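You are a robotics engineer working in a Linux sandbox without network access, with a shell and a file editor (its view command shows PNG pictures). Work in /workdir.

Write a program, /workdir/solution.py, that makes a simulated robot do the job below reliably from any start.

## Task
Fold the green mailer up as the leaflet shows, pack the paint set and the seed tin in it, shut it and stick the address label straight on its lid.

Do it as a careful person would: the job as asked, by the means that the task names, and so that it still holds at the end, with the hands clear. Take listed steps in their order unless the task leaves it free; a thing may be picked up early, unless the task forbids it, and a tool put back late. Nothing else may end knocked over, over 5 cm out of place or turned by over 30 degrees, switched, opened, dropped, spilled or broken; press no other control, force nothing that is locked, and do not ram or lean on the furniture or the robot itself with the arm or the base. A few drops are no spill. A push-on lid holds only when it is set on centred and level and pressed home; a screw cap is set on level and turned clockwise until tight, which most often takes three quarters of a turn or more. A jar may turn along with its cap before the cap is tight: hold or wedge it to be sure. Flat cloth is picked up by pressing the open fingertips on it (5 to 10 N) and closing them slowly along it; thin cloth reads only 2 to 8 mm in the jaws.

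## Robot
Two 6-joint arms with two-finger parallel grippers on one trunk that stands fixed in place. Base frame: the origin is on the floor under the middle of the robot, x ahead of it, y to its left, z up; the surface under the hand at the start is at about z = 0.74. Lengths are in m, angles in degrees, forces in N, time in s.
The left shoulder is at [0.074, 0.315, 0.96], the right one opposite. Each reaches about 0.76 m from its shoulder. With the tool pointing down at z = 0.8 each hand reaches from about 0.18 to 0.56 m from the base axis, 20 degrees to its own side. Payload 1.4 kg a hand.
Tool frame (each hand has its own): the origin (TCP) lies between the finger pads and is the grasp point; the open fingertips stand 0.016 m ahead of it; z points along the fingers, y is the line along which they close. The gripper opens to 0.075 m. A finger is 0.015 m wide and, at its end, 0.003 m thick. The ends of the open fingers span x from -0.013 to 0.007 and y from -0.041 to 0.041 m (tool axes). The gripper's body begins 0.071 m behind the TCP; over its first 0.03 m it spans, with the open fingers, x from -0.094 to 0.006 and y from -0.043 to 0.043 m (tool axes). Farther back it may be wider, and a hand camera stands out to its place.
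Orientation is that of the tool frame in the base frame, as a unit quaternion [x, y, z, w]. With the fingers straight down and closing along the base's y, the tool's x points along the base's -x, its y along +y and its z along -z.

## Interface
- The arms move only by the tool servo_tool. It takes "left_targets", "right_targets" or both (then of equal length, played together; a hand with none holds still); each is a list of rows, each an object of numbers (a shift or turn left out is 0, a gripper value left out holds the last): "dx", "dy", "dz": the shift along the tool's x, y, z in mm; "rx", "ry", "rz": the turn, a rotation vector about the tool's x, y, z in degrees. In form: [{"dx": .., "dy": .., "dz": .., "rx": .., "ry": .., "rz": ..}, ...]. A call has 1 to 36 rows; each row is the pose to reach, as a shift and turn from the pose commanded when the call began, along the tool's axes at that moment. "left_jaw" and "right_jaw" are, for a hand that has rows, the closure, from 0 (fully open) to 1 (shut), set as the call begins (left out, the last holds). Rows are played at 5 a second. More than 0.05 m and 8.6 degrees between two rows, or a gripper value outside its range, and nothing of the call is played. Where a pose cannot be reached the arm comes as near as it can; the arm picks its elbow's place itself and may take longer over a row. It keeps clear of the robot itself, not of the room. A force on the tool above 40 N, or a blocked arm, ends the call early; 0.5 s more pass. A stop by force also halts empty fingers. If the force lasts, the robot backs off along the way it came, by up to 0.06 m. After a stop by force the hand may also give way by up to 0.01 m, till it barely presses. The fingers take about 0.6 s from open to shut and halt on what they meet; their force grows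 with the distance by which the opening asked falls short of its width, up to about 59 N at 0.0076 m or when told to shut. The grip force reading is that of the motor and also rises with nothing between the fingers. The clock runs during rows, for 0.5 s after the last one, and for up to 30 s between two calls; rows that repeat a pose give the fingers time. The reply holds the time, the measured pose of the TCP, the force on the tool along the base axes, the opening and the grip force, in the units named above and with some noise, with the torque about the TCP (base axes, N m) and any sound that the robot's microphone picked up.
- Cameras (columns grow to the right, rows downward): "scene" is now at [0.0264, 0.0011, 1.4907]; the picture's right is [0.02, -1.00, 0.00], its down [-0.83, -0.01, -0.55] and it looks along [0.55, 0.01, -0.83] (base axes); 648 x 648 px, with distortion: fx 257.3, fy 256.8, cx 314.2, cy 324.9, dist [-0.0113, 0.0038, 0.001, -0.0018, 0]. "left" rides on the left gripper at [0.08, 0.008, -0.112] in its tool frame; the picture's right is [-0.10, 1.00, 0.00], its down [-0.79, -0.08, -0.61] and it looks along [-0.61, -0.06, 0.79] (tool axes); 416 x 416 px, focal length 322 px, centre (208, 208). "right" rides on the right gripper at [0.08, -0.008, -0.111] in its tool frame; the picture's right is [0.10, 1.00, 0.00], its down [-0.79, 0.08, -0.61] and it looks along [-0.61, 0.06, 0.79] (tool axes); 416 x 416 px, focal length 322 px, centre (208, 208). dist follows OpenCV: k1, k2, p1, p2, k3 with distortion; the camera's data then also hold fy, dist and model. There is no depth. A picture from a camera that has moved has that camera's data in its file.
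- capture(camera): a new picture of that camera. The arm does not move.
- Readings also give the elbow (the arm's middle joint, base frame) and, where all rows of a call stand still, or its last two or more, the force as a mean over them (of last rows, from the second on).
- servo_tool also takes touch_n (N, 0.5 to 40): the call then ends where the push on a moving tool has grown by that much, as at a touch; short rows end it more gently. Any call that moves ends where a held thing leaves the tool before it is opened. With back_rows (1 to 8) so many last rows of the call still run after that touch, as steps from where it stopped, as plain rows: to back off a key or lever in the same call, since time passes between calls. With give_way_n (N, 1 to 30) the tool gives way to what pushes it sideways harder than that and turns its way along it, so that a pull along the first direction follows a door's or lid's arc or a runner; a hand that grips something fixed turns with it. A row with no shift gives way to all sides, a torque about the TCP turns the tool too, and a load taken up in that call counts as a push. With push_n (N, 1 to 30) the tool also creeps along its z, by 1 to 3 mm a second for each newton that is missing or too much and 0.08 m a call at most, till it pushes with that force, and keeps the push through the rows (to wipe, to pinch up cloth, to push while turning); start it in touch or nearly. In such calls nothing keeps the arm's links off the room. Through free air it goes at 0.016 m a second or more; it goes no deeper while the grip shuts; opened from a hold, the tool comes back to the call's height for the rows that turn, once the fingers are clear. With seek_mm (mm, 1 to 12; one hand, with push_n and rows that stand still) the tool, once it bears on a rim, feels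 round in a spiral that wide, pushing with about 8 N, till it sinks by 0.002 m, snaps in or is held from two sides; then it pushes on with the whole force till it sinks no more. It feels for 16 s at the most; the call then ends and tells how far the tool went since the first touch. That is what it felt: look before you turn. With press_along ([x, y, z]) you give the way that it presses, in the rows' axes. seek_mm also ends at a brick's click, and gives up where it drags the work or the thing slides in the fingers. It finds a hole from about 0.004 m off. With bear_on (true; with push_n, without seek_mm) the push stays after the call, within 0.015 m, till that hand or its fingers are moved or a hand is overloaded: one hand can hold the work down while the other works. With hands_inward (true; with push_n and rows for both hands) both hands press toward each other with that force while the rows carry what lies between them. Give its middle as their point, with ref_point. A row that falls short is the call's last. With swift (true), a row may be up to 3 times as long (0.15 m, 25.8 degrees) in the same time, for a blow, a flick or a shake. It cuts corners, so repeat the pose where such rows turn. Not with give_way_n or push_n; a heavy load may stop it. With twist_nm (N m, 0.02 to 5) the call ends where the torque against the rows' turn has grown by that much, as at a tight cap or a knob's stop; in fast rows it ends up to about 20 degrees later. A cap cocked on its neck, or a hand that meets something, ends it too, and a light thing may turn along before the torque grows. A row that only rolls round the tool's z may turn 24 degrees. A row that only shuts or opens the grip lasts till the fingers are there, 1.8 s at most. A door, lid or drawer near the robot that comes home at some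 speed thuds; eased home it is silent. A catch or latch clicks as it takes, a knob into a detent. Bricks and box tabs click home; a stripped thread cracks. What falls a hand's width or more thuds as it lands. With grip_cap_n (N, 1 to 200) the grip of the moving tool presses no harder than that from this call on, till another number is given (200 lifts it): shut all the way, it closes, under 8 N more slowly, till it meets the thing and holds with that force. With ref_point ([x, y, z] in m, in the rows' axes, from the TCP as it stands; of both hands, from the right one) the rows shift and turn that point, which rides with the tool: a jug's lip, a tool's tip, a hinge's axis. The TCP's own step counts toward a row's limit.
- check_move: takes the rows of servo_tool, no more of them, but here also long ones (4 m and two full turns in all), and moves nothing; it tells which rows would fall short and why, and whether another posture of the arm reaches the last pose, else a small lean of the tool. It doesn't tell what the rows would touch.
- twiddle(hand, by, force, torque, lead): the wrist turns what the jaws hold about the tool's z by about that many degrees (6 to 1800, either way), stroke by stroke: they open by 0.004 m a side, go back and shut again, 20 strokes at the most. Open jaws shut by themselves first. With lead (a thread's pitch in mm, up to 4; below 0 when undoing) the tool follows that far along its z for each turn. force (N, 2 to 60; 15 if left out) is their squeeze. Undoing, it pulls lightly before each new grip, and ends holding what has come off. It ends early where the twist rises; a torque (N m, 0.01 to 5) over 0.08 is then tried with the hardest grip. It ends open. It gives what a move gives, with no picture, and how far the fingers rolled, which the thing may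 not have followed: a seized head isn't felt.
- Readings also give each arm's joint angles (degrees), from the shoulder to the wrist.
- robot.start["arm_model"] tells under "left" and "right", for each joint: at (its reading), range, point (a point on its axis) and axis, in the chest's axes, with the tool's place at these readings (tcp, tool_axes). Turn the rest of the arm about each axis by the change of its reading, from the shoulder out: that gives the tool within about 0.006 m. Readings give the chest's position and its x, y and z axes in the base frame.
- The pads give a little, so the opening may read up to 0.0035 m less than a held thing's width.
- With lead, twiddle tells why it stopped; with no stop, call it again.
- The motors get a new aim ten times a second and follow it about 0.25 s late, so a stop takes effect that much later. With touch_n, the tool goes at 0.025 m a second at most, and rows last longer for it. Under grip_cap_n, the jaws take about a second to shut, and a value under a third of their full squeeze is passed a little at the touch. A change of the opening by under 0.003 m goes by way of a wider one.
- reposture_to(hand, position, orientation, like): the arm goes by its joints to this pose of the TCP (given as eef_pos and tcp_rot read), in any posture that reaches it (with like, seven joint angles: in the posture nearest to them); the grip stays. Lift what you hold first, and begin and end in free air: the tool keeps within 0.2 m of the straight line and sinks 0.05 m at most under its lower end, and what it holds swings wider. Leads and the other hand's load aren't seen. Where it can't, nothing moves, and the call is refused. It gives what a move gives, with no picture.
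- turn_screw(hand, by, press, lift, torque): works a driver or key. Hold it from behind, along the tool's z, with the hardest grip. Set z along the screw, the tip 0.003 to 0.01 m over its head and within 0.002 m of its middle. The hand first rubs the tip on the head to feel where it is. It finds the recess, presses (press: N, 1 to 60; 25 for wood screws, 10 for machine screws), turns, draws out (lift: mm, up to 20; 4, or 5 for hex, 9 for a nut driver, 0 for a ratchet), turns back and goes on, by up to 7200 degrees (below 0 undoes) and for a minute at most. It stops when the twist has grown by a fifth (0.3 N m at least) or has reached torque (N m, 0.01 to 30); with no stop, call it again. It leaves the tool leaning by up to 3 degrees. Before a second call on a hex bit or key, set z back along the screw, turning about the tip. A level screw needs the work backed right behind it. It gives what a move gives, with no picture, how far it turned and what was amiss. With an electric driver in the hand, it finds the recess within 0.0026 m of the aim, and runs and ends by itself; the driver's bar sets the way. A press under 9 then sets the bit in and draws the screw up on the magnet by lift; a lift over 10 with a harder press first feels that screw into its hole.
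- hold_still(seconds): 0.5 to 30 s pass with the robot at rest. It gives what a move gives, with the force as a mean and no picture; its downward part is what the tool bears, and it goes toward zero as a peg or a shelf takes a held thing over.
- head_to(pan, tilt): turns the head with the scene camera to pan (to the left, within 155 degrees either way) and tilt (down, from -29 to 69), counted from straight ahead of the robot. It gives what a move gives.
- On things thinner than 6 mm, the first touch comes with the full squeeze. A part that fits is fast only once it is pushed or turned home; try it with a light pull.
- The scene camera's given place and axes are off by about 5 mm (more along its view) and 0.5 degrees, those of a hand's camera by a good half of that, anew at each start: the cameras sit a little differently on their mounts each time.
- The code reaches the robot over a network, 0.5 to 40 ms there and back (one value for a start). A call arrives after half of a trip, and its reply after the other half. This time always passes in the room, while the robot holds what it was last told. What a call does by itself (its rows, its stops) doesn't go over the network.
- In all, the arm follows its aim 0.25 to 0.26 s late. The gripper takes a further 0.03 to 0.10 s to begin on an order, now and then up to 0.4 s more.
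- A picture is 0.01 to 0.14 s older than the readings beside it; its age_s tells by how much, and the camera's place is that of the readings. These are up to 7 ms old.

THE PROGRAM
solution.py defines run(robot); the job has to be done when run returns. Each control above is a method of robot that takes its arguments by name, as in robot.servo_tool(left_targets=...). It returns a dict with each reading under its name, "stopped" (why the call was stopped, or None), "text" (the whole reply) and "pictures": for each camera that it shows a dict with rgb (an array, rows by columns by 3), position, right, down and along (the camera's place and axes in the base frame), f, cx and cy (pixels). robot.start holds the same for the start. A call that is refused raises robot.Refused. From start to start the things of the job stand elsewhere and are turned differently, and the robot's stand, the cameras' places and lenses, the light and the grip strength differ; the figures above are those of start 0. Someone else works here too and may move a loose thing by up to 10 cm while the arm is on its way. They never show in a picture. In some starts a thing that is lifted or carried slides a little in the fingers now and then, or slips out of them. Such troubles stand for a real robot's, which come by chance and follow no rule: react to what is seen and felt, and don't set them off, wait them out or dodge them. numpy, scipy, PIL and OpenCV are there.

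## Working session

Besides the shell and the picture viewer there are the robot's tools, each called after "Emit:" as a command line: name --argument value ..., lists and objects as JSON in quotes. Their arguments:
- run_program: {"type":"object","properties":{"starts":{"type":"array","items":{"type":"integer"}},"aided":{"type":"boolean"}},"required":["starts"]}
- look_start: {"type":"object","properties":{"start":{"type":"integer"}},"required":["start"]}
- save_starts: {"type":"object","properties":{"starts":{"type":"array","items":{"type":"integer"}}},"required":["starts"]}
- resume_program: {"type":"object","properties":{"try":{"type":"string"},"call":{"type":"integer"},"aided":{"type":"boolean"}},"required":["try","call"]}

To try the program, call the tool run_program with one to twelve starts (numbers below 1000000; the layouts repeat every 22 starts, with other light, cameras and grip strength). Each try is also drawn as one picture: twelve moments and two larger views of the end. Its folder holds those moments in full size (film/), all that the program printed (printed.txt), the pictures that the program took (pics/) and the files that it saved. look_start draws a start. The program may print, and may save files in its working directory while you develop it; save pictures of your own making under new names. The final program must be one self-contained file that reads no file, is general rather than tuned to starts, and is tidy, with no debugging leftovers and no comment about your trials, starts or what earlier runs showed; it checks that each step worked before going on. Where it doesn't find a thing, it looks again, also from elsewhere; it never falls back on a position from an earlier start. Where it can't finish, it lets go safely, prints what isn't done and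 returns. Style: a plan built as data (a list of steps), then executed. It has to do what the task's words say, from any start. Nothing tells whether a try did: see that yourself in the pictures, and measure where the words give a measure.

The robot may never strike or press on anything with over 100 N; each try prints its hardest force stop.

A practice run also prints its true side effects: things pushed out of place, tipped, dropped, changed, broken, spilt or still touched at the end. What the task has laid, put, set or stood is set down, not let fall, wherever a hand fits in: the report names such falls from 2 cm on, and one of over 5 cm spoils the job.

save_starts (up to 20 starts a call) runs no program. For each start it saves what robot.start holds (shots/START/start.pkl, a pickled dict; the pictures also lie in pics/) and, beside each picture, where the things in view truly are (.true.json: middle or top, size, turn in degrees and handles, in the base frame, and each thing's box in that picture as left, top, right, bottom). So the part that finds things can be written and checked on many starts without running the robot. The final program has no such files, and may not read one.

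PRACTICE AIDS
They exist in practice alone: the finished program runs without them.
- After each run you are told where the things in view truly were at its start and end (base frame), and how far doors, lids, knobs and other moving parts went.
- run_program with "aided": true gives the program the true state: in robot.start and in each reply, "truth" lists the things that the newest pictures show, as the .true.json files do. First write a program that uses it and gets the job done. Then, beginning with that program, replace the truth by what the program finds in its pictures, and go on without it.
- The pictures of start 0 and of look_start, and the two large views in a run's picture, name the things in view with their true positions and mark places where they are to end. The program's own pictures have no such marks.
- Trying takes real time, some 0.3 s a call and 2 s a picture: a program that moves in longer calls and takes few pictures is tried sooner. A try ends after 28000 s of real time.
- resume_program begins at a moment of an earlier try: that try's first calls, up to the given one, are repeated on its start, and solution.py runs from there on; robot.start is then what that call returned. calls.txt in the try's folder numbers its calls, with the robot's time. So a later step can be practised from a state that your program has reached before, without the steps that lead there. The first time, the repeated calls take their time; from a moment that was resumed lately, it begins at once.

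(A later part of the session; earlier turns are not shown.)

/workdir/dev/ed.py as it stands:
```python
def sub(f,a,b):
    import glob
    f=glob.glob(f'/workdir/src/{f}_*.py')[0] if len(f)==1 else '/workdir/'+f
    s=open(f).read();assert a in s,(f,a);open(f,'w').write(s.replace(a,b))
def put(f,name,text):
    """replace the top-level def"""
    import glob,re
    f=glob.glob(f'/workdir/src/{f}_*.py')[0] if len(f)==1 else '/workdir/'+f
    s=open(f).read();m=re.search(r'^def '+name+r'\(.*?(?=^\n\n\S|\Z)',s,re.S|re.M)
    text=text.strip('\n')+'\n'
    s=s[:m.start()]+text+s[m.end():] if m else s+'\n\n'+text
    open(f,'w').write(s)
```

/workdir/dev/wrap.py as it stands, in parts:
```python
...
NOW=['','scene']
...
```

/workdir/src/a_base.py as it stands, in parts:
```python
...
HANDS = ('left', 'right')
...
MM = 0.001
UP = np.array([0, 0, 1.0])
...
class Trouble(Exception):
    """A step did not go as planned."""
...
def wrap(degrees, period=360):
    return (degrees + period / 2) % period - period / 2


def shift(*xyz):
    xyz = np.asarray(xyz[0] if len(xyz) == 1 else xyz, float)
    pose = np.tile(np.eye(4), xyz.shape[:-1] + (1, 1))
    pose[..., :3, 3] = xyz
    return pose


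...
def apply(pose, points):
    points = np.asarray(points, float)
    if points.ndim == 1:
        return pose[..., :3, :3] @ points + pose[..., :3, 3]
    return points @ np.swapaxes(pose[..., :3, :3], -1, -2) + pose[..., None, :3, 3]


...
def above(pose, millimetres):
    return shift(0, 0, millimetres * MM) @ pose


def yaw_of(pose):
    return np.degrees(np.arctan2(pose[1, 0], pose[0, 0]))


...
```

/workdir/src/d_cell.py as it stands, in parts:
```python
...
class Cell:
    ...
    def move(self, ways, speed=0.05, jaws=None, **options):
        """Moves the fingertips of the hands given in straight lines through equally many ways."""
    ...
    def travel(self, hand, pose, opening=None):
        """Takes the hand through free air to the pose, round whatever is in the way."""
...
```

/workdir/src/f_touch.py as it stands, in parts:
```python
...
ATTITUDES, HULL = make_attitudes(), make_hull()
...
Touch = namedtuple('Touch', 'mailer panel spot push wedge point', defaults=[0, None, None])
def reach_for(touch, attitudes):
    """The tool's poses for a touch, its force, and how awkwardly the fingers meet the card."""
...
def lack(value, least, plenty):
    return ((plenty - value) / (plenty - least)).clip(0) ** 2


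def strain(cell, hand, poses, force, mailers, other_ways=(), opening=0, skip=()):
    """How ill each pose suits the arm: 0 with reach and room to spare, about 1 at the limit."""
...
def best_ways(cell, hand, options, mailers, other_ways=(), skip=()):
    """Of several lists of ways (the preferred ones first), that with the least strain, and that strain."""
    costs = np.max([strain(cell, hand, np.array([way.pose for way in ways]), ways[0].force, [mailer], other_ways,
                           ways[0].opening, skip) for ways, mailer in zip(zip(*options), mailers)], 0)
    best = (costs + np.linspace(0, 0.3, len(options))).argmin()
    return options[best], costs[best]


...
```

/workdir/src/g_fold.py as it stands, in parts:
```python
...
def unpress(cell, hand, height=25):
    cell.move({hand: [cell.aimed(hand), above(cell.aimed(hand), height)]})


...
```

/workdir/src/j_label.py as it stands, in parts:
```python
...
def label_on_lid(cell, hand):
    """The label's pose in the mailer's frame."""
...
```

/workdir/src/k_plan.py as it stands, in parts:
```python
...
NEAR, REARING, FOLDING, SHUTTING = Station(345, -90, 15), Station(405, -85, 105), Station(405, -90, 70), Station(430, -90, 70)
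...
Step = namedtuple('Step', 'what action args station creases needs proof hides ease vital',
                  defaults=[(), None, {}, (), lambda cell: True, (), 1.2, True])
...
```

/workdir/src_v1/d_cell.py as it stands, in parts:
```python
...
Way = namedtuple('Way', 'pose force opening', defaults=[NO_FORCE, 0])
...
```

```bash
cd /workdir && cat src/j_label.py src/k_plan.py; cat dev/wrap.py dev/sim.py dev/common.py dev/all.py
```

```text
# ------------------------------------------------------------------------------------ labelling

LABEL_PLACE = np.array([20, 2, 64])      # of its middle, on the shut box
DROOP = 5                                # degrees by which it hangs from the fingers


def pinch(label, pitch, slant, roll):
    """The tool's pose with the label's near end between the fingertips, which slope down by `pitch`."""
    return (label @ shift(0, -32 * MM, 0) @ turn('x', -pitch) @ turn('z', slant)
            @ turn('x', -90) @ turn('z', roll) @ shift(0, 0, -8 * MM))


def laid(mailer, slope, back=0, height=0):
    """For `pinch`: the label with its far edge at its place on the lid and its near end up by `slope`."""
    return (mailer.at(*LABEL_PLACE + (0, 36 - back, height)) @ turn('x', -slope) @ shift(0, -70 * MM, 0)
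            @ turn('x', slope) @ shift(0, 32 * MM, 0))


def plan_labelling(cell, hand):
    """The ways to the label's jutting end, the (pitch, slant, roll) with which it is laid, and the worst strain."""
    label, mailer, plans = cell.blocks[LABEL].pose, cell.mailer, []
    for grip in [(slant, roll) for slant in range(-50, 51, 10) for roll in (0, 180)]:
        picks = [[Way(pinch(label @ shift(0, y * MM, z * MM), pitch, *grip), opening=36) for y, z in ((-35, 18), (0, 7), (6, 70))]
                 for pitch in (25, 20, 30, 15, 35)]
        pick, pick_cost = best_ways(cell, hand, picks, [mailer] * 3, skip=(LABEL, FEEDER))
        for pitch in (30, 35, 40):
            lay = [Way(pinch(laid(mailer, *stage), pitch, *grip), opening=10) for stage in ((pitch + 5, 0, 30), (10,), (10, 35))]
            cost = max(pick_cost, best_ways(cell, hand, [lay], [mailer] * 3)[1])
            plans.append((pick, (pitch, *grip), cost + (grip[0] / 80) ** 2 + (pitch - 30) / 50))
    return min(plans, key=lambda plan: plan[2])


def locate_label(cell, hand):
    yield 0
    near = cell.blocks[LABEL].top
    things = look_for(cell, hand, near, lambda view: find_label(view, near, 0.12))
    if not things:
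        look_round(cell, bool)
        raise Trouble('the label is not on its feeder')
    cell.blocks.update(things)
    cell.found.add(LABEL)


def slip_of_label(cell, hand, held):
    """How the label has moved in the fingers (tool frame), as the other hand sees it; None if it does not."""
    plane = cell.pose(hand) @ held

    def find(view):
        view.pose = inverse(plane) @ view.pose
        return find_thing(view, LABEL, (0, 0, 0), 0.03)

    if seen := look_for(cell, OTHER[hand], plane[:3, 3], find):
        return held @ shift(seen.top) @ turn('z', wrap(yaw_of(seen.pose), 180)) @ inverse(held)
    return None


def stick_label(cell, hand):
    """Peels the label off and lays it down from its far edge on. The other hand holds it there
    while the fingers leave its glue."""
    (near, astride, peeled), (pitch, *grip), worst = plan_labelling(cell, hand)
    mailer, other = cell.mailer, OTHER[hand]
    over, *down, away = [pinch(laid(mailer, *stage), pitch, *grip)
                         for stage in ((pitch + 5, 0, 30), (pitch + 5,), (25,), (16,), (10,), (10, 35))]
    hold, cost = plan_hold(cell, other, [LABEL_PLACE + (0, 24, 0)], -3 * UP, [mailer], [Way(down[-1], opening=10)])
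    yield max(worst, cost)
    cell.travel(hand, near.pose, near.opening)
    confirm(cell, hand, LABEL)
    on_feeder = cell.blocks.pop(LABEL)
    try:
        cell.move({hand: [astride] * 2}, speed=0.03)
        cell.set_jaws(hand, 0, 8, grip_cap_n=60)
        cell.taken_from[hand] = astride
        cell.move({hand: [peeled]}, speed=0.02)
        held = inverse(pinch(np.eye(4), -DROOP, *grip))
        cell.arms[hand].load = [(*point / MM, 14) for point in apply(held, rectangle(0.04, 0.04) + (0, 0.012, 0))]
        cell.travel(hand, over)
        slip = slip_of_label(cell, hand, held)
        if slip is None:
            raise Trouble('the label is not in the fingers')
    except Trouble:
        cell.blocks[LABEL] = on_feeder
        raise
    over, *down, away = np.array([over, *down, away]) @ inverse(slip)
    cell.taken_from[hand] = Way(down[-1], opening=10)
    cell.arms[hand].load = []
    cell.move({hand: [over, *down]}, speed=0.02)
    press(cell, other, hold)
    cell.release(hand, 10)
    cell.move({hand: [away, above(away, 20) @ shift(0, 0, -0.02)]}, speed=0.02)
    unpress(cell, other)


def label_on_lid(cell, hand):
    """The label's pose in the mailer's frame."""
    place = cell.mailer.at(*LABEL_PLACE)[:3, 3]
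    label = look_for(cell, hand, place, lambda view: find_thing(view, LABEL, place, 0.08))
    if not label:
        raise Trouble('the label is not on the lid')
    return inverse(cell.mailer.pose) @ label.pose


def press_label(cell, hand):
    """Dabs the label down all over."""
    yield 0
    label = label_on_lid(cell, hand)
    way, _ = plan_hold(cell, hand, [label[:3, 3] / MM], -5 * UP, [cell.mailer], [Way(cell.aimed(OTHER[hand]))])
    dabs = [shift((cell.mailer.pose @ label)[:3, :3] @ (x * MM, y * MM, 0)) @ way.pose
            for x, onward in ((0, 1), (16, -1), (-16, 1)) for y in np.linspace(31, -31, 6) * onward]
    cell.travel(hand, above(dabs[0], 20), 0)
    cell.move({hand: [step for dab in dabs for step in (above(dab, 8), above(dab, 8), Way(dab, way.force), Way(dab, way.force), above(dab, 8))]})
    unpress(cell, hand)
    if abs(wrap(yaw_of(label_on_lid(cell, hand)), 180)) > 8:
        raise Trouble('the label is askew')


# ----------------------------------------------------------------------------------------- plan

# Where the mailer should lie: about this x (mm) and yaw, and so far (mm) from the table's edge.
Station = namedtuple('Station', 'x yaw footing')
NEAR, REARING, FOLDING, SHUTTING = Station(345, -90, 15), Station(405, -85, 105), Station(405, -90, 70), Station(430, -90, 70)

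# creases: for each, the least angle that shows success, and the usual one. proof: a further test.
# needs: earlier steps that must still hold. hides: creases out of sight afterwards. ease: the strain
# above which a better place for the mailer is sought. Unless `vital`, a failed step is passed over.
Step = namedtuple('Step', 'what action args station creases needs proof hides ease vital',
                  defaults=[(), None, {}, (), lambda cell: True, (), 1.2, True])


def make_plan():
    wings = [hand + ' lid wing' for hand in HANDS]
    plan = [
        Step('find everything on the table', survey),
        *[Step(f'calibrate the {hand} arm', calibrate, [hand]) for hand in HANDS],
        Step('prise a lid wing up', prise_wing, ['left'], NEAR, {wings[0]: (14, 25)}),
        Step('crease the front wall', crease_front, ['left'], REARING, {FRONT: (20, 36)}, ['prise a lid wing up'], ease=1.8),
        Step('crease the back wall', raise_back, ['left'], FOLDING, {BACK: (28, 45)}, ['prise a lid wing up'], ease=1.8),
        Step('stand the front wall up', stand_front, ['left'], FOLDING, {FRONT: (74, 83)}),
        Step('stand the back wall up', stand_back, ['left'], FOLDING, {BACK: (74, 83), 'lid': (-20, 4)}, ease=1.5),
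        *[Step(f'fold the {hand} {end} ear in', fold_ear, [hand, end + ' wall'], FOLDING, {f'{hand} {end} ear': (70, 82)})
          for hand in HANDS for end in ('back', 'front')],
        *[Step(f'prise the {hand} side up', prise_side, [hand], FOLDING, {hand + ' inner wall': (11, 20)}) for hand in HANDS]]
    for hand in HANDS:
        outer, top, inner, *ears = side_panels(hand)
        plan += [
            Step(f'raise the {hand} side', raise_side, [hand], FOLDING, {outer: (35, 50), top: (0, 37), inner: (10, 27)},
                 [*[f'fold the {ear} in' for ear in ears], f'prise the {hand} side up']),
            Step(f'roll the {hand} side in', roll_side, [hand], FOLDING, {outer: (75, 90), top: (0, 90), inner: (65, 90)}, ease=1.6),
            Step(f"click the {hand} side's tabs home", seat_side, [hand], proof=lambda cell, inner=inner: inner in cell.locked, vital=False)]
    for name in GIFTS:
        plan += [
            Step(f'find the {name}', locate, ['left', name], proof=lambda cell, name=name: name in cell.found),
            Step(f'bring the {name} within reach', draw_nearer, ['left', name], needs=[f'find the {name}'],
                 proof=partial(within_reach, hand='left', name=name)),
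            Step(f'pack the {name}', pack, ['left', name], SHUTTING, needs=[f'bring the {name} within reach'],
                 proof=lambda cell, name=name: name in cell.packed, ease=1.6)]
    return plan + [
        *[Step(f'fold the {wing} in', fold_wing, [hand], SHUTTING, {wing: (78, 88)}, ease=2) for hand, wing in zip(HANDS, wings)],
        Step('crease the tuck flap', fold_flap, ['left'], SHUTTING, {FLAP: (35, 52), 'lid': (-20, 0)}, ease=2),
        Step('lower the lid', lower_lid, ['left'], SHUTTING, {'lid': (35, 48)}, [f'fold the {wing} in' for wing in wings], ease=2),
        Step('tuck the flap in', tuck_flap, ['left'], None, {'lid': (64, 75), FLAP: (0, 97)}, hides=[FLAP, FRONT, BACK, *wings]),
        Step('press the lid shut', press_lid, ['left'], None, {'lid': (86, 94), FLAP: (0, 86)}),
        Step('find the label', locate_label, ['right'], proof=lambda cell: LABEL in cell.found),
        Step('stick the label on the lid', stick_label, ['right'], SHUTTING, needs=['find the label'], ease=1.5),
        Step('press the label down', press_label, ['left'], creases={'lid': (86, 94)}, needs=['press the lid shut'])]


def imagined(cell, mailer):
    twin = copy(cell)
    twin.mailer = mailer
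    return twin


def choose_place(cell, step, strain_here):
    """Where the mailer should lie for the step, which is rehearsed at the likeliest places."""
    mailer, station = cell.mailer, step.station
    least = cell.table_edge / MM + station.footing

    def oddness(x, y, yaw):
        return ((x - max(station.x, least)) / 70) ** 2 + ((y + 10) / 200) ** 2 + (wrap(yaw - station.yaw) / 45) ** 2 + lack(x, least - 15, least)

    odd = oddness(mailer['x'], mailer['y'], mailer['yaw'])
    if strain_here < step.ease and odd < 0.3:
        return mailer
    places = np.stack(np.meshgrid(*PLACES.values(), indexing='ij'), -1).reshape(-1, 3)
    odds = oddness(*places.T) + lack(clearances(cell)[0].ravel(), 0.002, 0.025) ** 2
    best, least_cost, fresh = mailer, strain_here + odd - 0.2, np.ones(len(places), bool)
    for count in range(40):
        number = np.where(fresh, odds, np.inf).argmin()
        if odds[number] > least_cost or count > 0 and least_cost < step.ease + count / 12:
            break
        there = mailer.changed(dict(zip(PLACES, map(float, places[number]))))
        cost = next(step.action(imagined(cell, there), *step.args)) + odds[number]
        if cost < least_cost:
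            best, least_cost = there, cost
        fresh &= np.linalg.norm((places - places[number]) / (28, 45, 9), axis=1) > 1 + count / 30
    return best


def let_go(cell):
    """Takes the hands off the mailer and puts back what they carry."""
    for hand in HANDS:
        with suppress(Trouble, cell.robot.Refused):
            cell.move({hand: [cell.pose(hand)]}, jaws={} if hand in cell.taken_from else {hand: min(cell.grip(hand) + 15, OPEN)})
            if not cell.idle(hand):
                pose, arm = cell.pose(hand), cell.arms[hand]
                exits = np.array([above(pose, up) @ shift(0, 0, -back * MM) for up, back in ((40, 0), (25, 25), (5, 40), (15, 0))])
                q = arm.joints(exits)
                cell.move({hand: [exits[np.where(arm.slack(q) > 1, cell.room(hand, q, 0, cell.mailer), -1).argmax()]]})
    for hand, way in list(cell.taken_from.items()):
        with suppress(Trouble, cell.robot.Refused):
            if cell.grip(hand) > 10 or way.opening < OPEN:
                cell.travel(hand, above(way.pose, 40))
                cell.move({hand: [way]})
            cell.release(hand, way.opening)
            cell.move({hand: [cell.aimed(hand) @ shift(0, 0, -0.04)]})


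class Foreman:
    """Carries a plan out, checking each step and trying it again where it has failed."""

    TRIES = 4

    def __init__(self, cell, plan):
        self.cell, self.steps = cell, {step.what: step for step in plan}
        self.tried, self.finished, self.failures = set(), set(), Counter()

    def bent(self, step):
        return all(self.cell.mailer[name] >= least for name, (least, _) in step.creases.items())

    def holds(self, step):
        if step.proof is not Step._field_defaults['proof']:
            return step.proof(self.cell)
        return step.what in (self.tried if step.creases else self.finished) and self.bent(step)

    def prepare(self, step):
        """The step's action, planned and ready, with the mailer at a place that suits it."""
        action = step.action(self.cell, *step.args)
        worst = next(action)
        if step.station and (place := choose_place(self.cell, step, worst)) is not self.cell.mailer:
            slide(self.cell, place)
            action = step.action(self.cell, *step.args)
            worst = next(action)
        if worst > 5:
            raise Trouble('the hands have no room for it')
        return action

    def act(self, step):
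        action = self.prepare(step)
        self.tried.add(step.what)
        perform(action)
        self.finished.add(step.what)

    def inspect(self, step):
        """Matches the pictures with the mailer as the step should leave it, failing that as it was before."""
        cell, before = self.cell, self.cell.mailer
        cell.mailer = before.changed({name: usual for name, (_, usual) in step.creases.items() if step.what in self.tried})
        views = watch(cell)
        observe(cell, views, step.hides)
        if self.bent(step):
            cell.locked.update(step.hides)
        else:
            cell.mailer = before.changed({key: cell.mailer[key] for key in PLACES})
            observe(cell, views)

    def attempt(self, step):
        for part in [self.act] + [self.inspect] * bool(step.creases or step.station):
            try:
                part(step)
            except (Trouble, self.cell.robot.Refused) as trouble:
                print(f'While trying to {step.what}: {trouble}')
                let_go(self.cell)

    def ensure(self, step):
        """Whether the step holds in the end."""
        while not self.holds(step):
            if self.failures[step.what] >= self.TRIES or any(
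                    not self.ensure(need) and need.vital for need in map(self.steps.get, step.needs)):
                return False
            if not self.holds(step):
                self.attempt(step)
                self.failures[step.what] += not self.holds(step)
        return True

    def carry_out(self):
        """Gives the steps that are not done."""
        undone = list(self.steps)
        for step in self.steps.values():
            if self.ensure(step):
                undone.remove(step.what)
            elif step.vital:
                break
        return undone


def run(robot):
    cell = Cell(robot)
    undone = Foreman(cell, make_plan()).carry_out()
< truncated lines 300-303 >
...nd labelled.')

# ===== development wrapper =====
import pickle, sys, traceback, base64, zlib, time
np.set_printoptions(suppress=True, linewidth=200, precision=1)
SH={'front wall':'F','back wall':'B','lid':'lid','tuck flap':'tuck'}
for s_ in HANDS:
    for n_,k_ in (('front ear','fe'),('back ear','be'),('outer wall','o'),('wall top','t'),('inner wall','i'),('lid wing','w')): SH[s_+' '+n_]=s_[0].upper()+k_
class Spy:
    def __init__(s, r): s.r=r; s.start=r.start; s.Refused=r.Refused; s.n=0; s.truth={}; s.pics=[]; s.t=0; s.fresh=[]; s.note(r.start)
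    def note(s, o):
        s.t=o.get('t',s.t)
        if o.get('truth') is not None:
            s.fresh=[t['name'] for t in o['truth']]
            for t in o['truth']: s.truth[t['name']]=t
    def __getattr__(s, k):
        def f(**kw):
            s.n+=1; o=getattr(s.r,k)(**kw); s.note(o)
            for line in o['text'].splitlines():
                if any(w in line for w in ('click','thud','sound','heard','crack')): print('   sound',s.t,line[:100])
            if o.get('stopped'): print('   stop',s.t,o['stopped'][:90],[f.name for f in traceback.extract_stack() if f.name not in('f','play','move','move_')][-2:])
            return o
        return f
def true_mailer(cell):
    T=cell.robot.truth; m=Mailer(cell.mailer or {})
    for n in SH:
        if 'green mailer '+n in cell.robot.fresh: m[n]=T['green mailer '+n]['now']
    if 'green mailer' in cell.robot.fresh:
        t=T['green mailer']; d=getattr(cell,'gauge',(0,0,0)); m.update(x=t['centre'][0]*1000+d[0],y=t['centre'][1]*1000+d[1],yaw=t['yaw']+d[2],tilt=t['tilt'])
    m.fresh=[n for n in SH if 'green mailer '+n in cell.robot.fresh]+['x','y','yaw','tilt']*('green mailer' in cell.robot.fresh)
    return m
LAST=Mailer()
def brief(m):
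    c=[n for n in ('x','y','yaw','tilt',*SH) if n in m.fresh and abs(m[n]-LAST[n])>1.4];LAST.update({n:m[n] for n in c})
    return ' '.join(f"{SH.get(n,n)}={m[n]:.0f}" for n in c)
def show(cell, tag='', *hands):
    s=f"{cell.robot.t:.0f} #{cell.robot.n} {tag} "; I=inverse(cell.mailer.pose)
    for h in hands:
        s+=f"{h[0]}{np.round(apply(I@cell.pose(h),TIP)/MM).astype(int).tolist()} e{np.round(I[:3,:3]@(apply(cell.pose(h),TIP)-apply(cell.aimed(h),TIP))/MM).astype(int).tolist()} F{np.round(I[:3,:3]@cell.push(h),1).tolist()} w{cell.grip(h):.0f} "
    print((s+(brief(true_mailer(cell)) if cell.robot.truth else '')).replace(', ',','))
_look=Cell.look
def look_(s,c):
    v=_look(s,c); s.robot.pics.append(dict(n=s.robot.n,cam=c,picture={k:x for k,x in v.lens.items() if k!='rgb'},pose=v.pose,balls=[s.arms[h].balls(s.joints(h),s.grip(h)) for h in HANDS],mailer=dict(s.mailer or {}),true=dict(true_mailer(s)),truth=dict(s.robot.truth),fresh=s.robot.fresh,tool={h:s.pose(h) for h in HANDS})); return v
Cell.look=look_
def plain(v):
    if isinstance(v,Mailer): return ('@M',{k:float(x) for k,x in v.items()})
    if isinstance(v,Block): return ('@B',plain(v.pose),plain(v.size))
    if isinstance(v,Arm): return ('@A','left' if v.foot[1,3]>0 else 'right',plain(v.error))
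    if isinstance(v,Way): return ('@W',*map(plain,v))
    if isinstance(v,set): return ('@S',sorted(v))
    if isinstance(v,np.ndarray): return ('@N',v.tolist())
    if isinstance(v,np.generic): return v.item()
    if isinstance(v,dict): return {k:plain(x) for k,x in v.items()}
    if isinstance(v,(list,tuple,set)): return [plain(x) for x in v]
    return v
def rich(v):
    if isinstance(v,tuple):
        if v[0]=='@M': return Mailer(v[1])
        if v[0]=='@B': return Block(rich(v[1]),rich(v[2]))
        if v[0]=='@W': return Way(*map(rich,v[1:]))
        if v[0]=='@S': return set(v[1])
        if v[0]=='@N': return np.array(v[1])
        a=Arm(v[1]); a.error=rich(v[2]); return a
    if isinstance(v,dict): return {k:rich(x) for k,x in v.items()}
    if isinstance(v,list): return [rich(x) for x in v]
    return v
def mark(cell,name):
    open(f'mark_{name}.txt','w').write(repr((cell.robot.n,plain({k:v for k,v in cell.__dict__.items() if k not in('robot','reply')}))))
    show(cell,'== '+str(name))
final_run=run
def run(robot):
    spy=Spy(robot); out=sys.stdout; sys.stdout=open('out.txt','w',buffering=1)
    try:
        if MARK:
            cell=Cell.__new__(Cell); cell.__dict__.update(rich(MARK[1])); cell.__dict__.setdefault("clicks",0); cell.unsure=set(cell.__dict__.get("unsure",HANDS)); cell.locked=set(cell.__dict__.get("locked",[])); cell.robot=spy; cell.reply=robot.start; spy.n=MARK[0]
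            if 'left_eef_pos' not in robot.start: cell.wait(0.5)
        else: cell=Cell(spy)
        main(cell)
    except Exception: print([(f.name,f.lineno) for f in traceback.extract_tb(sys.exc_info()[2])][1:], repr(sys.exc_info()[1])[:400])
    sys.stdout.close(); sys.stdout=out
    pickle.dump(spy.pics,open('views.pkl','wb'))
def peek(cell,tag,*hands,cams=('scene',),keep=False):
    F=[]
    for c in cams:
        cell.look(c);F+=cell.robot.fresh;cell.robot.fresh=F
        if cell.robot.truth: cell.seen=true_mailer(cell)
        if keep and cell.robot.truth: cell.mailer=cell.seen
    show(cell,tag,*hands)
def att(cell,pose):
    R=inverse(cell.mailer.pose)[:3,:3]@pose[:3,:3];z=-R[:,2]
    return f"[lean{np.degrees(np.arccos(min(1,z[2]))):.0f}@{np.degrees(np.arctan2(z[1],z[0])):.0f} cam@{np.degrees(np.arctan2(R[1,0],R[0,0])):.0f}]"
def told(cell,tag,plan):
    ways,hold,c=plan;A=[att(cell,w.pose) for w in ways]
    print(tag,f'strain {c:.2f} hold',att(cell,hold.pose),(apply(inverse(cell.mailer.pose)@hold.pose,TIP)/MM).round()[:2],'push',*[a for i,a in enumerate(A) if i==0 or a!=A[i-1]]);return ways,hold
def terms(cell,hand,way,mailer,others):
    arm,o=cell.arms[hand],cell.arms[OTHER[hand]];q=arm.joints(way.pose);led=q+arm.lead(q,way.force)
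    s=np.minimum(q-arm.LOW,arm.HIGH-q);c,r=arm.balls(np.nan_to_num(q),0);add=np.r_[np.repeat([0.1,0.016,0.011,0.005],2),np.zeros(len(r)-8)]
    G={'table':c[:,2]-TABLE+add-r,**{k:b.distance(c)-r for k,b in cell.blocks.items()},**{SH.get(n,n):mailer.distance(c,[p for p in PANELS if p!=n])+add-r for n in PANELS}}
    k=min(G,key=lambda k:G[k].min())
    ap=min([min(cell.apart({hand:q,OTHER[hand]:o.joints(w.pose)},dict(left=0,right=0)),cell.apart({hand:led,OTHER[hand]:o.joints(w.pose)+o.lead(o.joints(w.pose),w.force)},dict(left=0,right=0))) for w in others]+[1])
    return f"{att(cell,way.pose)} J{s.argmin()+1}:{s.min():.0f} {k}#{G[k].argmin()}:{G[k].min()/MM:.0f} ap{ap/MM:.0f} sag{np.linalg.norm((arm.read_pose(led)-arm.read_pose(q))[:3,3])/MM:.0f}"
_pp=plan_pair
def plan_pair(cell,hand,touches,*a,**k):
    ways,hold,c=_pp(cell,hand,touches,*a,**k)
    C=[strain(cell,hand,w.pose[None],w.force,[t.mailer],[hold])[0] for w,t in zip(ways,touches)]
    for i in sorted(np.argsort(C)[-2:]):
        if C[i]>0.6: print(f'   way{i} {C[i]:.1f}',terms(cell,hand,ways[i],touches[i].mailer,[hold]))
    C=[strain(cell,OTHER[hand],hold.pose[None],hold.force,[t.mailer],ways)[0] for t in touches[k.get('held',slice(None))]];i=np.argmax(C)
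    if C[i]>0.6: print(f'   hold{i} {C[i]:.1f}',terms(cell,OTHER[hand],hold,touches[i].mailer,ways))
    told(cell,sys._getframe(2).f_code.co_name,(ways,hold,c))
    return ways,hold,c
def told(cell,tag,plan):
    ways,hold,c=plan;A=[att(cell,ways[i].pose) for i in np.linspace(0,len(ways)-1,4).astype(int)]
    print(tag,f'strain {c:.2f} hold',att(cell,hold.pose),(apply(inverse(cell.mailer.pose)@hold.pose,TIP)/MM).round()[:2],'push',*[a for i,a in enumerate(A) if i==0 or a!=A[i-1]]);return ways,hold

DETAIL=[]
_move=Cell.move
def move_(s,ways,*a,**k):
    _move(s,ways,*a,**k);who=sys._getframe(1).f_code.co_name;up=sys._getframe(2).f_code.co_name
    if any(d in (who,up,NOW[0]) for d in DETAIL): peek(s,' .'+who,*ways,cams=list(ways))
    else: s.robot.fresh=[];show(s,' .'+who,*ways)
Cell.move=move_
_wait=Cell.wait
def wait_(s,t):
    _wait(s,t)
    if t>1 and s.mailer: peek(s,' .wait',*HANDS,cams=['scene',*HANDS] if NOW[0] in DETAIL else [NOW[1]])
Cell.wait=wait_
NOW=['','scene']
_observe=observe
def observe(cell,views=None,hidden=()):
    _observe(cell,views,hidden);T={};m=cell.mailer
    for p in cell.robot.pics[-3:]:
        p['watch']=f'{NOW[0]}{cell.robot.n}'
        T.update({n:v for n,v in p['true'].items() if n in('x','y','yaw') and 'green mailer' in p['fresh'] or 'green mailer '+n in p['fresh']})
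    c=[n for n in ('x','y','yaw',*SH) if abs(m[n]-SEEN[n])>3];SEEN.update({n:m[n] for n in c})
    print('  seen',*[f'{SH.get(n,n)}={m[n]:.0f}' for n in c],'|',*[f'{SH.get(n,n)}{m[n]-T[n]:+.0f}' for n in T if abs(wrap(m[n]-T[n]))>5])
SEEN=Mailer()
_choose=choose_place
def choose_place(cell,step,c):
    t=time.process_time();out=sys.stdout;sys.stdout=open('/dev/null','w')
    try: p=_choose(cell,step,c)
    finally: sys.stdout=out
    print(f'  strain {c:.1f}',*([] if p is cell.mailer else ['-> slide',*[round(p[k]) for k in PLACES]]),f'({time.process_time()-t:.0f}s)'*(time.process_time()-t>1));return p
choose_place_=choose_place
_attempt=Foreman.attempt
def attempt_(s,step):
    c=s.cell;NOW[:]=step.action.__name__,(step.args[0] if step.args else 'scene')
    c.boss=[s.tried,s.finished,TOP[0]];name=f'{c.robot.n}'
    open(f'mark_{name}.txt','w').write(repr((c.robot.n,plain({k:v for k,v in c.__dict__.items() if k not in('robot','reply')}))))
    print(f'== {c.robot.t:.0f}s #{name}',NOW[0],*step.args,'RETRY'*(step.what in s.tried))
    _attempt(s,step)
    if step.action is survey and c.mailer and 'green mailer' in c.robot.truth:
        t=c.robot.truth['green mailer'];m=c.mailer;c.gauge=(m['x']-t['centre'][0]*1000,m['y']-t['centre'][1]*1000,0);print('  gauge',np.round(c.gauge),'edge',round(c.table_edge,3),list(c.blocks))
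    if step.action is calibrate: print('  .',c.arms[step.args[0]].error.round(1))
    if not s.holds(step): print('  FAILED')
Foreman.attempt=attempt_
TOP=['']
def work(cell,stop=None):
    f=Foreman(cell,make_plan());names=list(f.steps)
    if hasattr(cell,'boss'): f.tried,f.finished,first=cell.boss;names=names[names.index(first):]
    for n in names:
        TOP[0]=n
        if not f.ensure(f.steps[n]):
            print('GAVE UP',n)
            if f.steps[n].vital: break
        if stop and stop in n: return
    else: print('ALL DONE',round(cell.robot.t),'cpu',round(time.process_time()))
    let_go(cell);watch(cell);cell.park()
"""Blind dry run over layouts."""
import sys,os,glob
os.chdir('/workdir/tmp')
exec(''.join(open(f).read() for f in sorted(glob.glob('/workdir/src/*.py')))+open('/workdir/dev/wrap.py').read())
plan_pair=_pp;Cell.move=_move;Cell.wait=_wait
LAY=rich(eval(open('/workdir/dev/layouts.txt').read()))
class Fake:
    class Refused(Exception): pass
    def __init__(s):
        s.start=pickle.load(open('/workdir/shots/16/start.pkl','rb'));s.t=0;s.start.pop('truth',None)
        s.P={h:Arm(h).read_pose(PARK[h]) for h in HANDS};s.w={h:.075 for h in HANDS};s.start.update(s.rep())
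    def rep(s):
        o=dict(t=s.t,text='',stopped=None)
        for h in HANDS: o.update({h+'_eef_pos':s.P[h][:3,3],h+'_tcp_rot':Rotation.from_matrix(s.P[h][:3,:3]).as_quat(),h+'_grip_width':s.w[h],h+'_joint angles':[0]*7})
        return o
    def check_move(s,**k): return dict(text='')
    def hold_still(s,seconds): s.t+=seconds;cell.clicks+=1;return s.rep()
    def reposture_to(s,**k): return s.rep()
    def head_to(s,**k): return s.rep()
    def servo_tool(s,**k):
        for h in HANDS:
            if h+'_targets' in k:
                r=list(k[h+'_targets'][-1].values());s.P[h]=s.P[h]@rigid(np.array(r[:3])/1000,r[3:]);n=len(k[h+'_targets']);assert np.isfinite(r).all()
            if h+'_jaw' in k: s.w[h]=0.075*(1-k[h+'_jaw']) or (NOW[0]=='pack' and 'grip_cap_n' in k)*SIZES[PAINTS if cell.packed else TIN][1]
        s.t+=n*0.2+0.5;return s.rep()
Cell.joints=lambda s,h:s.aim[h] if h in s.aim else PARK[h]
Cell.push=lambda s,h:s.force[h]
class V: pose=np.eye(4)
Cell.look=lambda s,c:V()
def observe(cell,views=None,hidden=()): views or watch(cell)
def find_thing(view,name,top,reach):
    if name==LABEL and NOW[0]=='press_label': return Block(shift(top)@turn('z',cell.mailer['yaw']),SIZES[name])
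    return cell.blocks.get(name) or Block(shift(top)@shift(0,0,-SIZES[name][2]/2),SIZES[name])
def find_label(*a): return {LABEL:cell.blocks[LABEL]}
def survey(cell):
    yield 0
    cell.mailer=L['mailer'];cell.blocks.update(L['blocks']);cell.table_edge=L['edge']
def calibrate(cell,h): yield 0
_fp=find_path;_ps=plan_sliding
def plan_sliding(cell,path):
    r=_ps(cell,path);n=len(r['left']);c=min(b.distance(placed(m.stack(),RIM_PANEL,RIM_POINT)).min() for m in path[:n] for b in cell.blocks.values())
    print(f'    stroke {n}/{len(path)} clear {c*1000:.0f}');return r
for n in sys.argv[2:]:
    L=LAY[int(n)];cell=Cell(Spy(Fake()));sys.stdout=open(f'sim{n}.txt','w',buffering=1)
    if sys.argv[1]=='late':
        perform(survey(cell));P=make_plan();k=[s.what for s in P].index('find the seed tin')
        cell.mailer=Mailer(x=max(410,L['edge']*1000+100),y=(L['blocks'][BOARD].top[1]+L['blocks'][LABEL].top[1])*300-20,yaw=-90)
        for s in P[:k]: cell.mailer.update({a:u for a,(_,u) in s.creases.items()})
        cell.boss=[{s.what for s in P[:k]},set(),P[k].what]
    try: work(cell,sys.argv[1] if sys.argv[1] not in('late','all') else None)
    except Exception: traceback.print_exc(file=sys.stdout)
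def upright(cell,hand,point):
    d=point[:2]-cell.arms[hand].foot[:2,3]
    return shift(point)@turn('z',np.degrees(np.arctan2(d[1],d[0])))@DOWN@turn('y',-np.clip((np.linalg.norm(d)-0.36)*150,8,40))@shift(0,0,-0.016)
def drag(cell,goal,spots={'left':(-125,20),'right':(125,20)}):
    goal=cell.mailer.changed(goal)
    P={h:upright(cell,h,cell.mailer.at(*spots[h],CARD)[:3,3]) for h in HANDS};F=np.array([0,0,-5.])
    G={h:upright(cell,h,goal.at(*spots[h],CARD)[:3,3]) for h in HANDS};D={h:F+2.8*unit(apply(G[h],TIP)-apply(P[h],TIP)) for h in HANDS}
    for h in HANDS: cell.travel(h,above(P[h],20),0)
    cell.move({h:[P[h],Way(P[h],F),Way(P[h],D[h]),Way(G[h],D[h])] for h in HANDS},speed=0.04)
    cell.move({h:[cell.pose(h),above(cell.pose(h),30)] for h in HANDS})
    cell.mailer=goal
QUIET=[]
def probe(cell,tag,hand):
    if not any(tag.startswith(q) for q in QUIET): peek(cell,tag,hand,cams=[hand])
def do(cell,name,f,*a):
    f(cell,*a);k=len(cell.robot.pics);V=watch(cell);T={}
    cell.mailer=m=fit_mailer(V,cell.mailer,[n for n in STEP_TO if 'top' not in n and n not in cell.locked])
    for p in cell.robot.pics[k:]:
        p['watch']=name
        T.update({n:v for n,v in p['true'].items() if n in('x','y','yaw') and 'green mailer' in p['fresh'] or 'green mailer '+n in p['fresh']})
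    if not T: cell.mailer=Mailer(p['mailer'])
    mark(cell,name);print('     misfit',*[f'{SH.get(n,n)}{m[n]-T[n]:+.0f}' for n in T if abs(m[n]-T[n])>4])
def true_block(cell,name):
    if name not in cell.robot.truth: return cell.blocks[name]
    t=cell.robot.truth[name];g=cell.gauge
    return Block(shift(np.array(t['centre'])+(g[0]*MM,g[1]*MM,0))@turn('z',t['yaw']),tuple(t['size']))
def main(cell): work(cell)
```

```bash
cd /workdir && python3 - <<'E'
import sys; sys.path.insert(0,'dev')
from ed import *
sub('f',"return ((plenty - value) / (plenty - least)).clip(0) ** 2","return np.maximum((plenty - value) / (plenty - least), 0) ** 2")
E
export OMP_NUM_THREADS=1; (time timeout 500 python3 dev/sim.py 'lid wing' 2 1 4 5 7) & (time timeout 500 python3 dev/sim.py late 11 10); wait; cat v.sh; for n in 2 1 4 5 7 11 10; do echo "#### $n"; grep -v calib tmp/sim$n.txt | grep -v '  \. \[' | cut -c1-150 | tail -42; done
```

```text
# compact log
grep -v ' \.\|strain.*hold\|  way\|  hold' $1 | sed 's/^== [0-9]*s /\n/' | tr -s ' ' | awk 'BEGIN{RS="";FS="\n"}{gsub(/\n/,"");print}' | cut -c1-${2:-260}
#### 2
== 0s #0 survey 
== 0s #0 prise_wing left 
  strain 99.0 -> slide 340 -10 -90 
    stroke 31/31 clear 31
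#### 1
== 0s #0 survey 
== 0s #0 prise_wing left 
  strain 2.0 -> slide 340 -10 -90 
    stroke 40/40 clear 15
#### 4
== 0s #0 survey 
== 0s #0 prise_wing left 
  strain 99.0 -> slide 340 -10 -100 
    stroke 27/27 clear 6
#### 5
== 0s #0 survey 
== 0s #0 prise_wing left 
  strain 5.2 -> slide 340 0 -90 
    stroke 45/45 clear 2
#### 7
== 0s #0 survey 
== 0s #0 prise_wing left 
  strain 99.0 -> slide 340 -10 -90 
    stroke 29/29 clear 33
#### 11
== 0s #0 locate left seed tin 
== 3s #3 pack left seed tin 
  strain 0.6 
While trying to pack the seed tin: the seed tin has slipped out of the fingers
  FAILED
== 41s #34 locate left seed tin RETRY
== 48s #38 locate left paint set 
== 52s #40 draw_nearer left paint set 
== 70s #50 pack left paint set 
  strain 0.8 
While trying to pack the paint set: the paint set has slipped out of the fingers
  FAILED
== 107s #78 locate left paint set RETRY
== 114s #82 fold_wing left 
  strain 0.8 
== 174s #125 fold_wing right 
  strain 0.7 
== 235s #170 fold_flap left 
  strain 1.3 
== 309s #203 lower_lid left 
  strain 0.3 
== 353s #230 tuck_flap left 
== 384s #266 press_lid left 
== 430s #287 locate_label right 
== 436s #291 stick_label right 
  strain 0.8 
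== 489s #323 press_label left 
ALL DONE 567 cpu 39
#### 10
== 0s #0 locate left seed tin 
== 2s #3 pack left seed tin 
  strain 0.6 
While trying to pack the seed tin: the seed tin has slipped out of the fingers
  FAILED
== 41s #34 locate left seed tin RETRY
== 44s #36 locate left paint set 
== 46s #38 pack left paint set 
  strain 0.6 
While trying to pack the paint set: the paint set has slipped out of the fingers
  FAILED
== 97s #74 locate left paint set RETRY
== 100s #76 fold_wing left 
  strain 0.6 
== 161s #117 fold_wing right 
  strain 0.9 
== 220s #160 fold_flap left 
  strain 0.9 
== 292s #193 lower_lid left 
  strain 0.3 
== 341s #224 tuck_flap left 
== 378s #264 press_lid left 
== 429s #289 locate_label right 
== 434s #293 stick_label right 
  strain 1.3 
== 481s #323 press_label left 
While trying to press the label down: the left hand cannot reach
ALL DONE 491 cpu 87
real	1m13.779s
user	1m13.147s
sys	0m0.236s

real	1m28.842s
user	1m26.488s
sys	0m1.703s
```

```bash
cd /workdir && python3 - <<'E'
import sys; sys.path.insert(0,'dev')
from ed import *
put('j','press_label','''def plan_dabs(cell, label):
    """The hand that best dabs the label (given in the mailer's frame) down all over, its ways and its strain."""
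    spots = apply(label, [(x * MM, y * MM, 0) for x, onward in ((0, 1), (16, -1), (-16, 1)) for y in np.linspace(31, -31, 6) * onward])
    attitudes = ATTITUDES[np.argsort(ATTITUDES[:, 2, 2])[:1200]]
    options = [[Way(pose, -5 * UP) for pose in poses]
               for poses in zip(*[reach_for(Touch(cell.mailer, None, spot / MM), attitudes)[0] for spot in spots])]
    return min(((hand, *best_ways(cell, hand, options, [cell.mailer] * len(spots))) for hand in HANDS), key=lambda plan: plan[2])


def press_label(cell):
    hand, _, worst = plan_dabs(cell, shift(LABEL_PLACE * MM))
    yield worst
    hand, dabs, _ = plan_dabs(cell, label_on_lid(cell, hand))
    cell.travel(hand, above(dabs[0].pose, 20), 0)
    cell.move({hand: [way for dab in dabs for way in (*[above(dab.pose, 8)] * 2, dab, dab, above(dab.pose, 8))]})
    unpress(cell, hand)
    if abs(wrap(yaw_of(label_on_lid(cell, hand)), 180)) > 8:
        raise Trouble('the label is askew')
''')
sub('k',"""Step('press the label down', press_label, ['left'], creases={'lid': (86, 94)}, needs=['press the lid shut'])]""",
"""Step('press the label down', press_label, [], SHUTTING, ease=2, vital=False),
        Step('leave the lid shut', press_lid, ['left'], None, {'lid': (86, 94)}, proof=lambda cell: cell.mailer['lid'] >= 86)]""")
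sub('dev/sim.py',"(NOW[0]=='pack' and 'grip_cap_n' in k)","(NOW[0]=='pack' and ('grip_cap_n' in k or h in cell.taken_from))")
E
tail -8 src/k_plan.py; cat dev/build.py; export OMP_NUM_THREADS=1; python3 dev/sim.py late 10; tail -8 tmp/sim10.txt; python3 dev/build.py all
(nohup python3 dev/sim.py all 0 1 2 3 4 5 6 7 8 9 10 >/dev/null 2>&1 &) ; (nohup python3 dev/sim.py all 11 12 13 14 15 16 17 18 19 20 21 >/dev/null 2>&1 &)
```

```text
def run(robot):
    cell = Cell(robot)
    undone = Foreman(cell, make_plan()).carry_out()
    let_go(cell)
    with suppress(Trouble, robot.Refused):
        cell.park()
    print('Not done: ' + '; '.join(undone) if undone else 'The mailer is folded, packed, shut and labelled.')
import sys,glob
# build.py experiment [run mark]
src=''.join(open(f).read() for f in sorted(glob.glob('/workdir/src/*.py')))
mark='None'
if len(sys.argv)>2:
    d=glob.glob(f'/workdir/runs/{sys.argv[2]}*')[0];mark=open(f'{d}/mark_{sys.argv[3]}.txt').read();print(d.split('/')[-1],'call',mark[1:mark.index(',')])
open('/workdir/solution.py','w').write(src+open('/workdir/dev/wrap.py').read()+f'\nnan=np.nan\nMARK={mark}\n'+open('/workdir/dev/common.py').read()+open(f'/workdir/dev/{sys.argv[1]}.py').read())
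compile(open('/workdir/solution.py').read(),'s','exec')
== 346s #228 tuck_flap left 
== 383s #268 press_lid left 
== 434s #293 locate_label right 
== 440s #297 stick_label right 
  strain 1.3 
== 487s #327 press_label 
  strain 0.0 
ALL DONE 542 cpu 52
```

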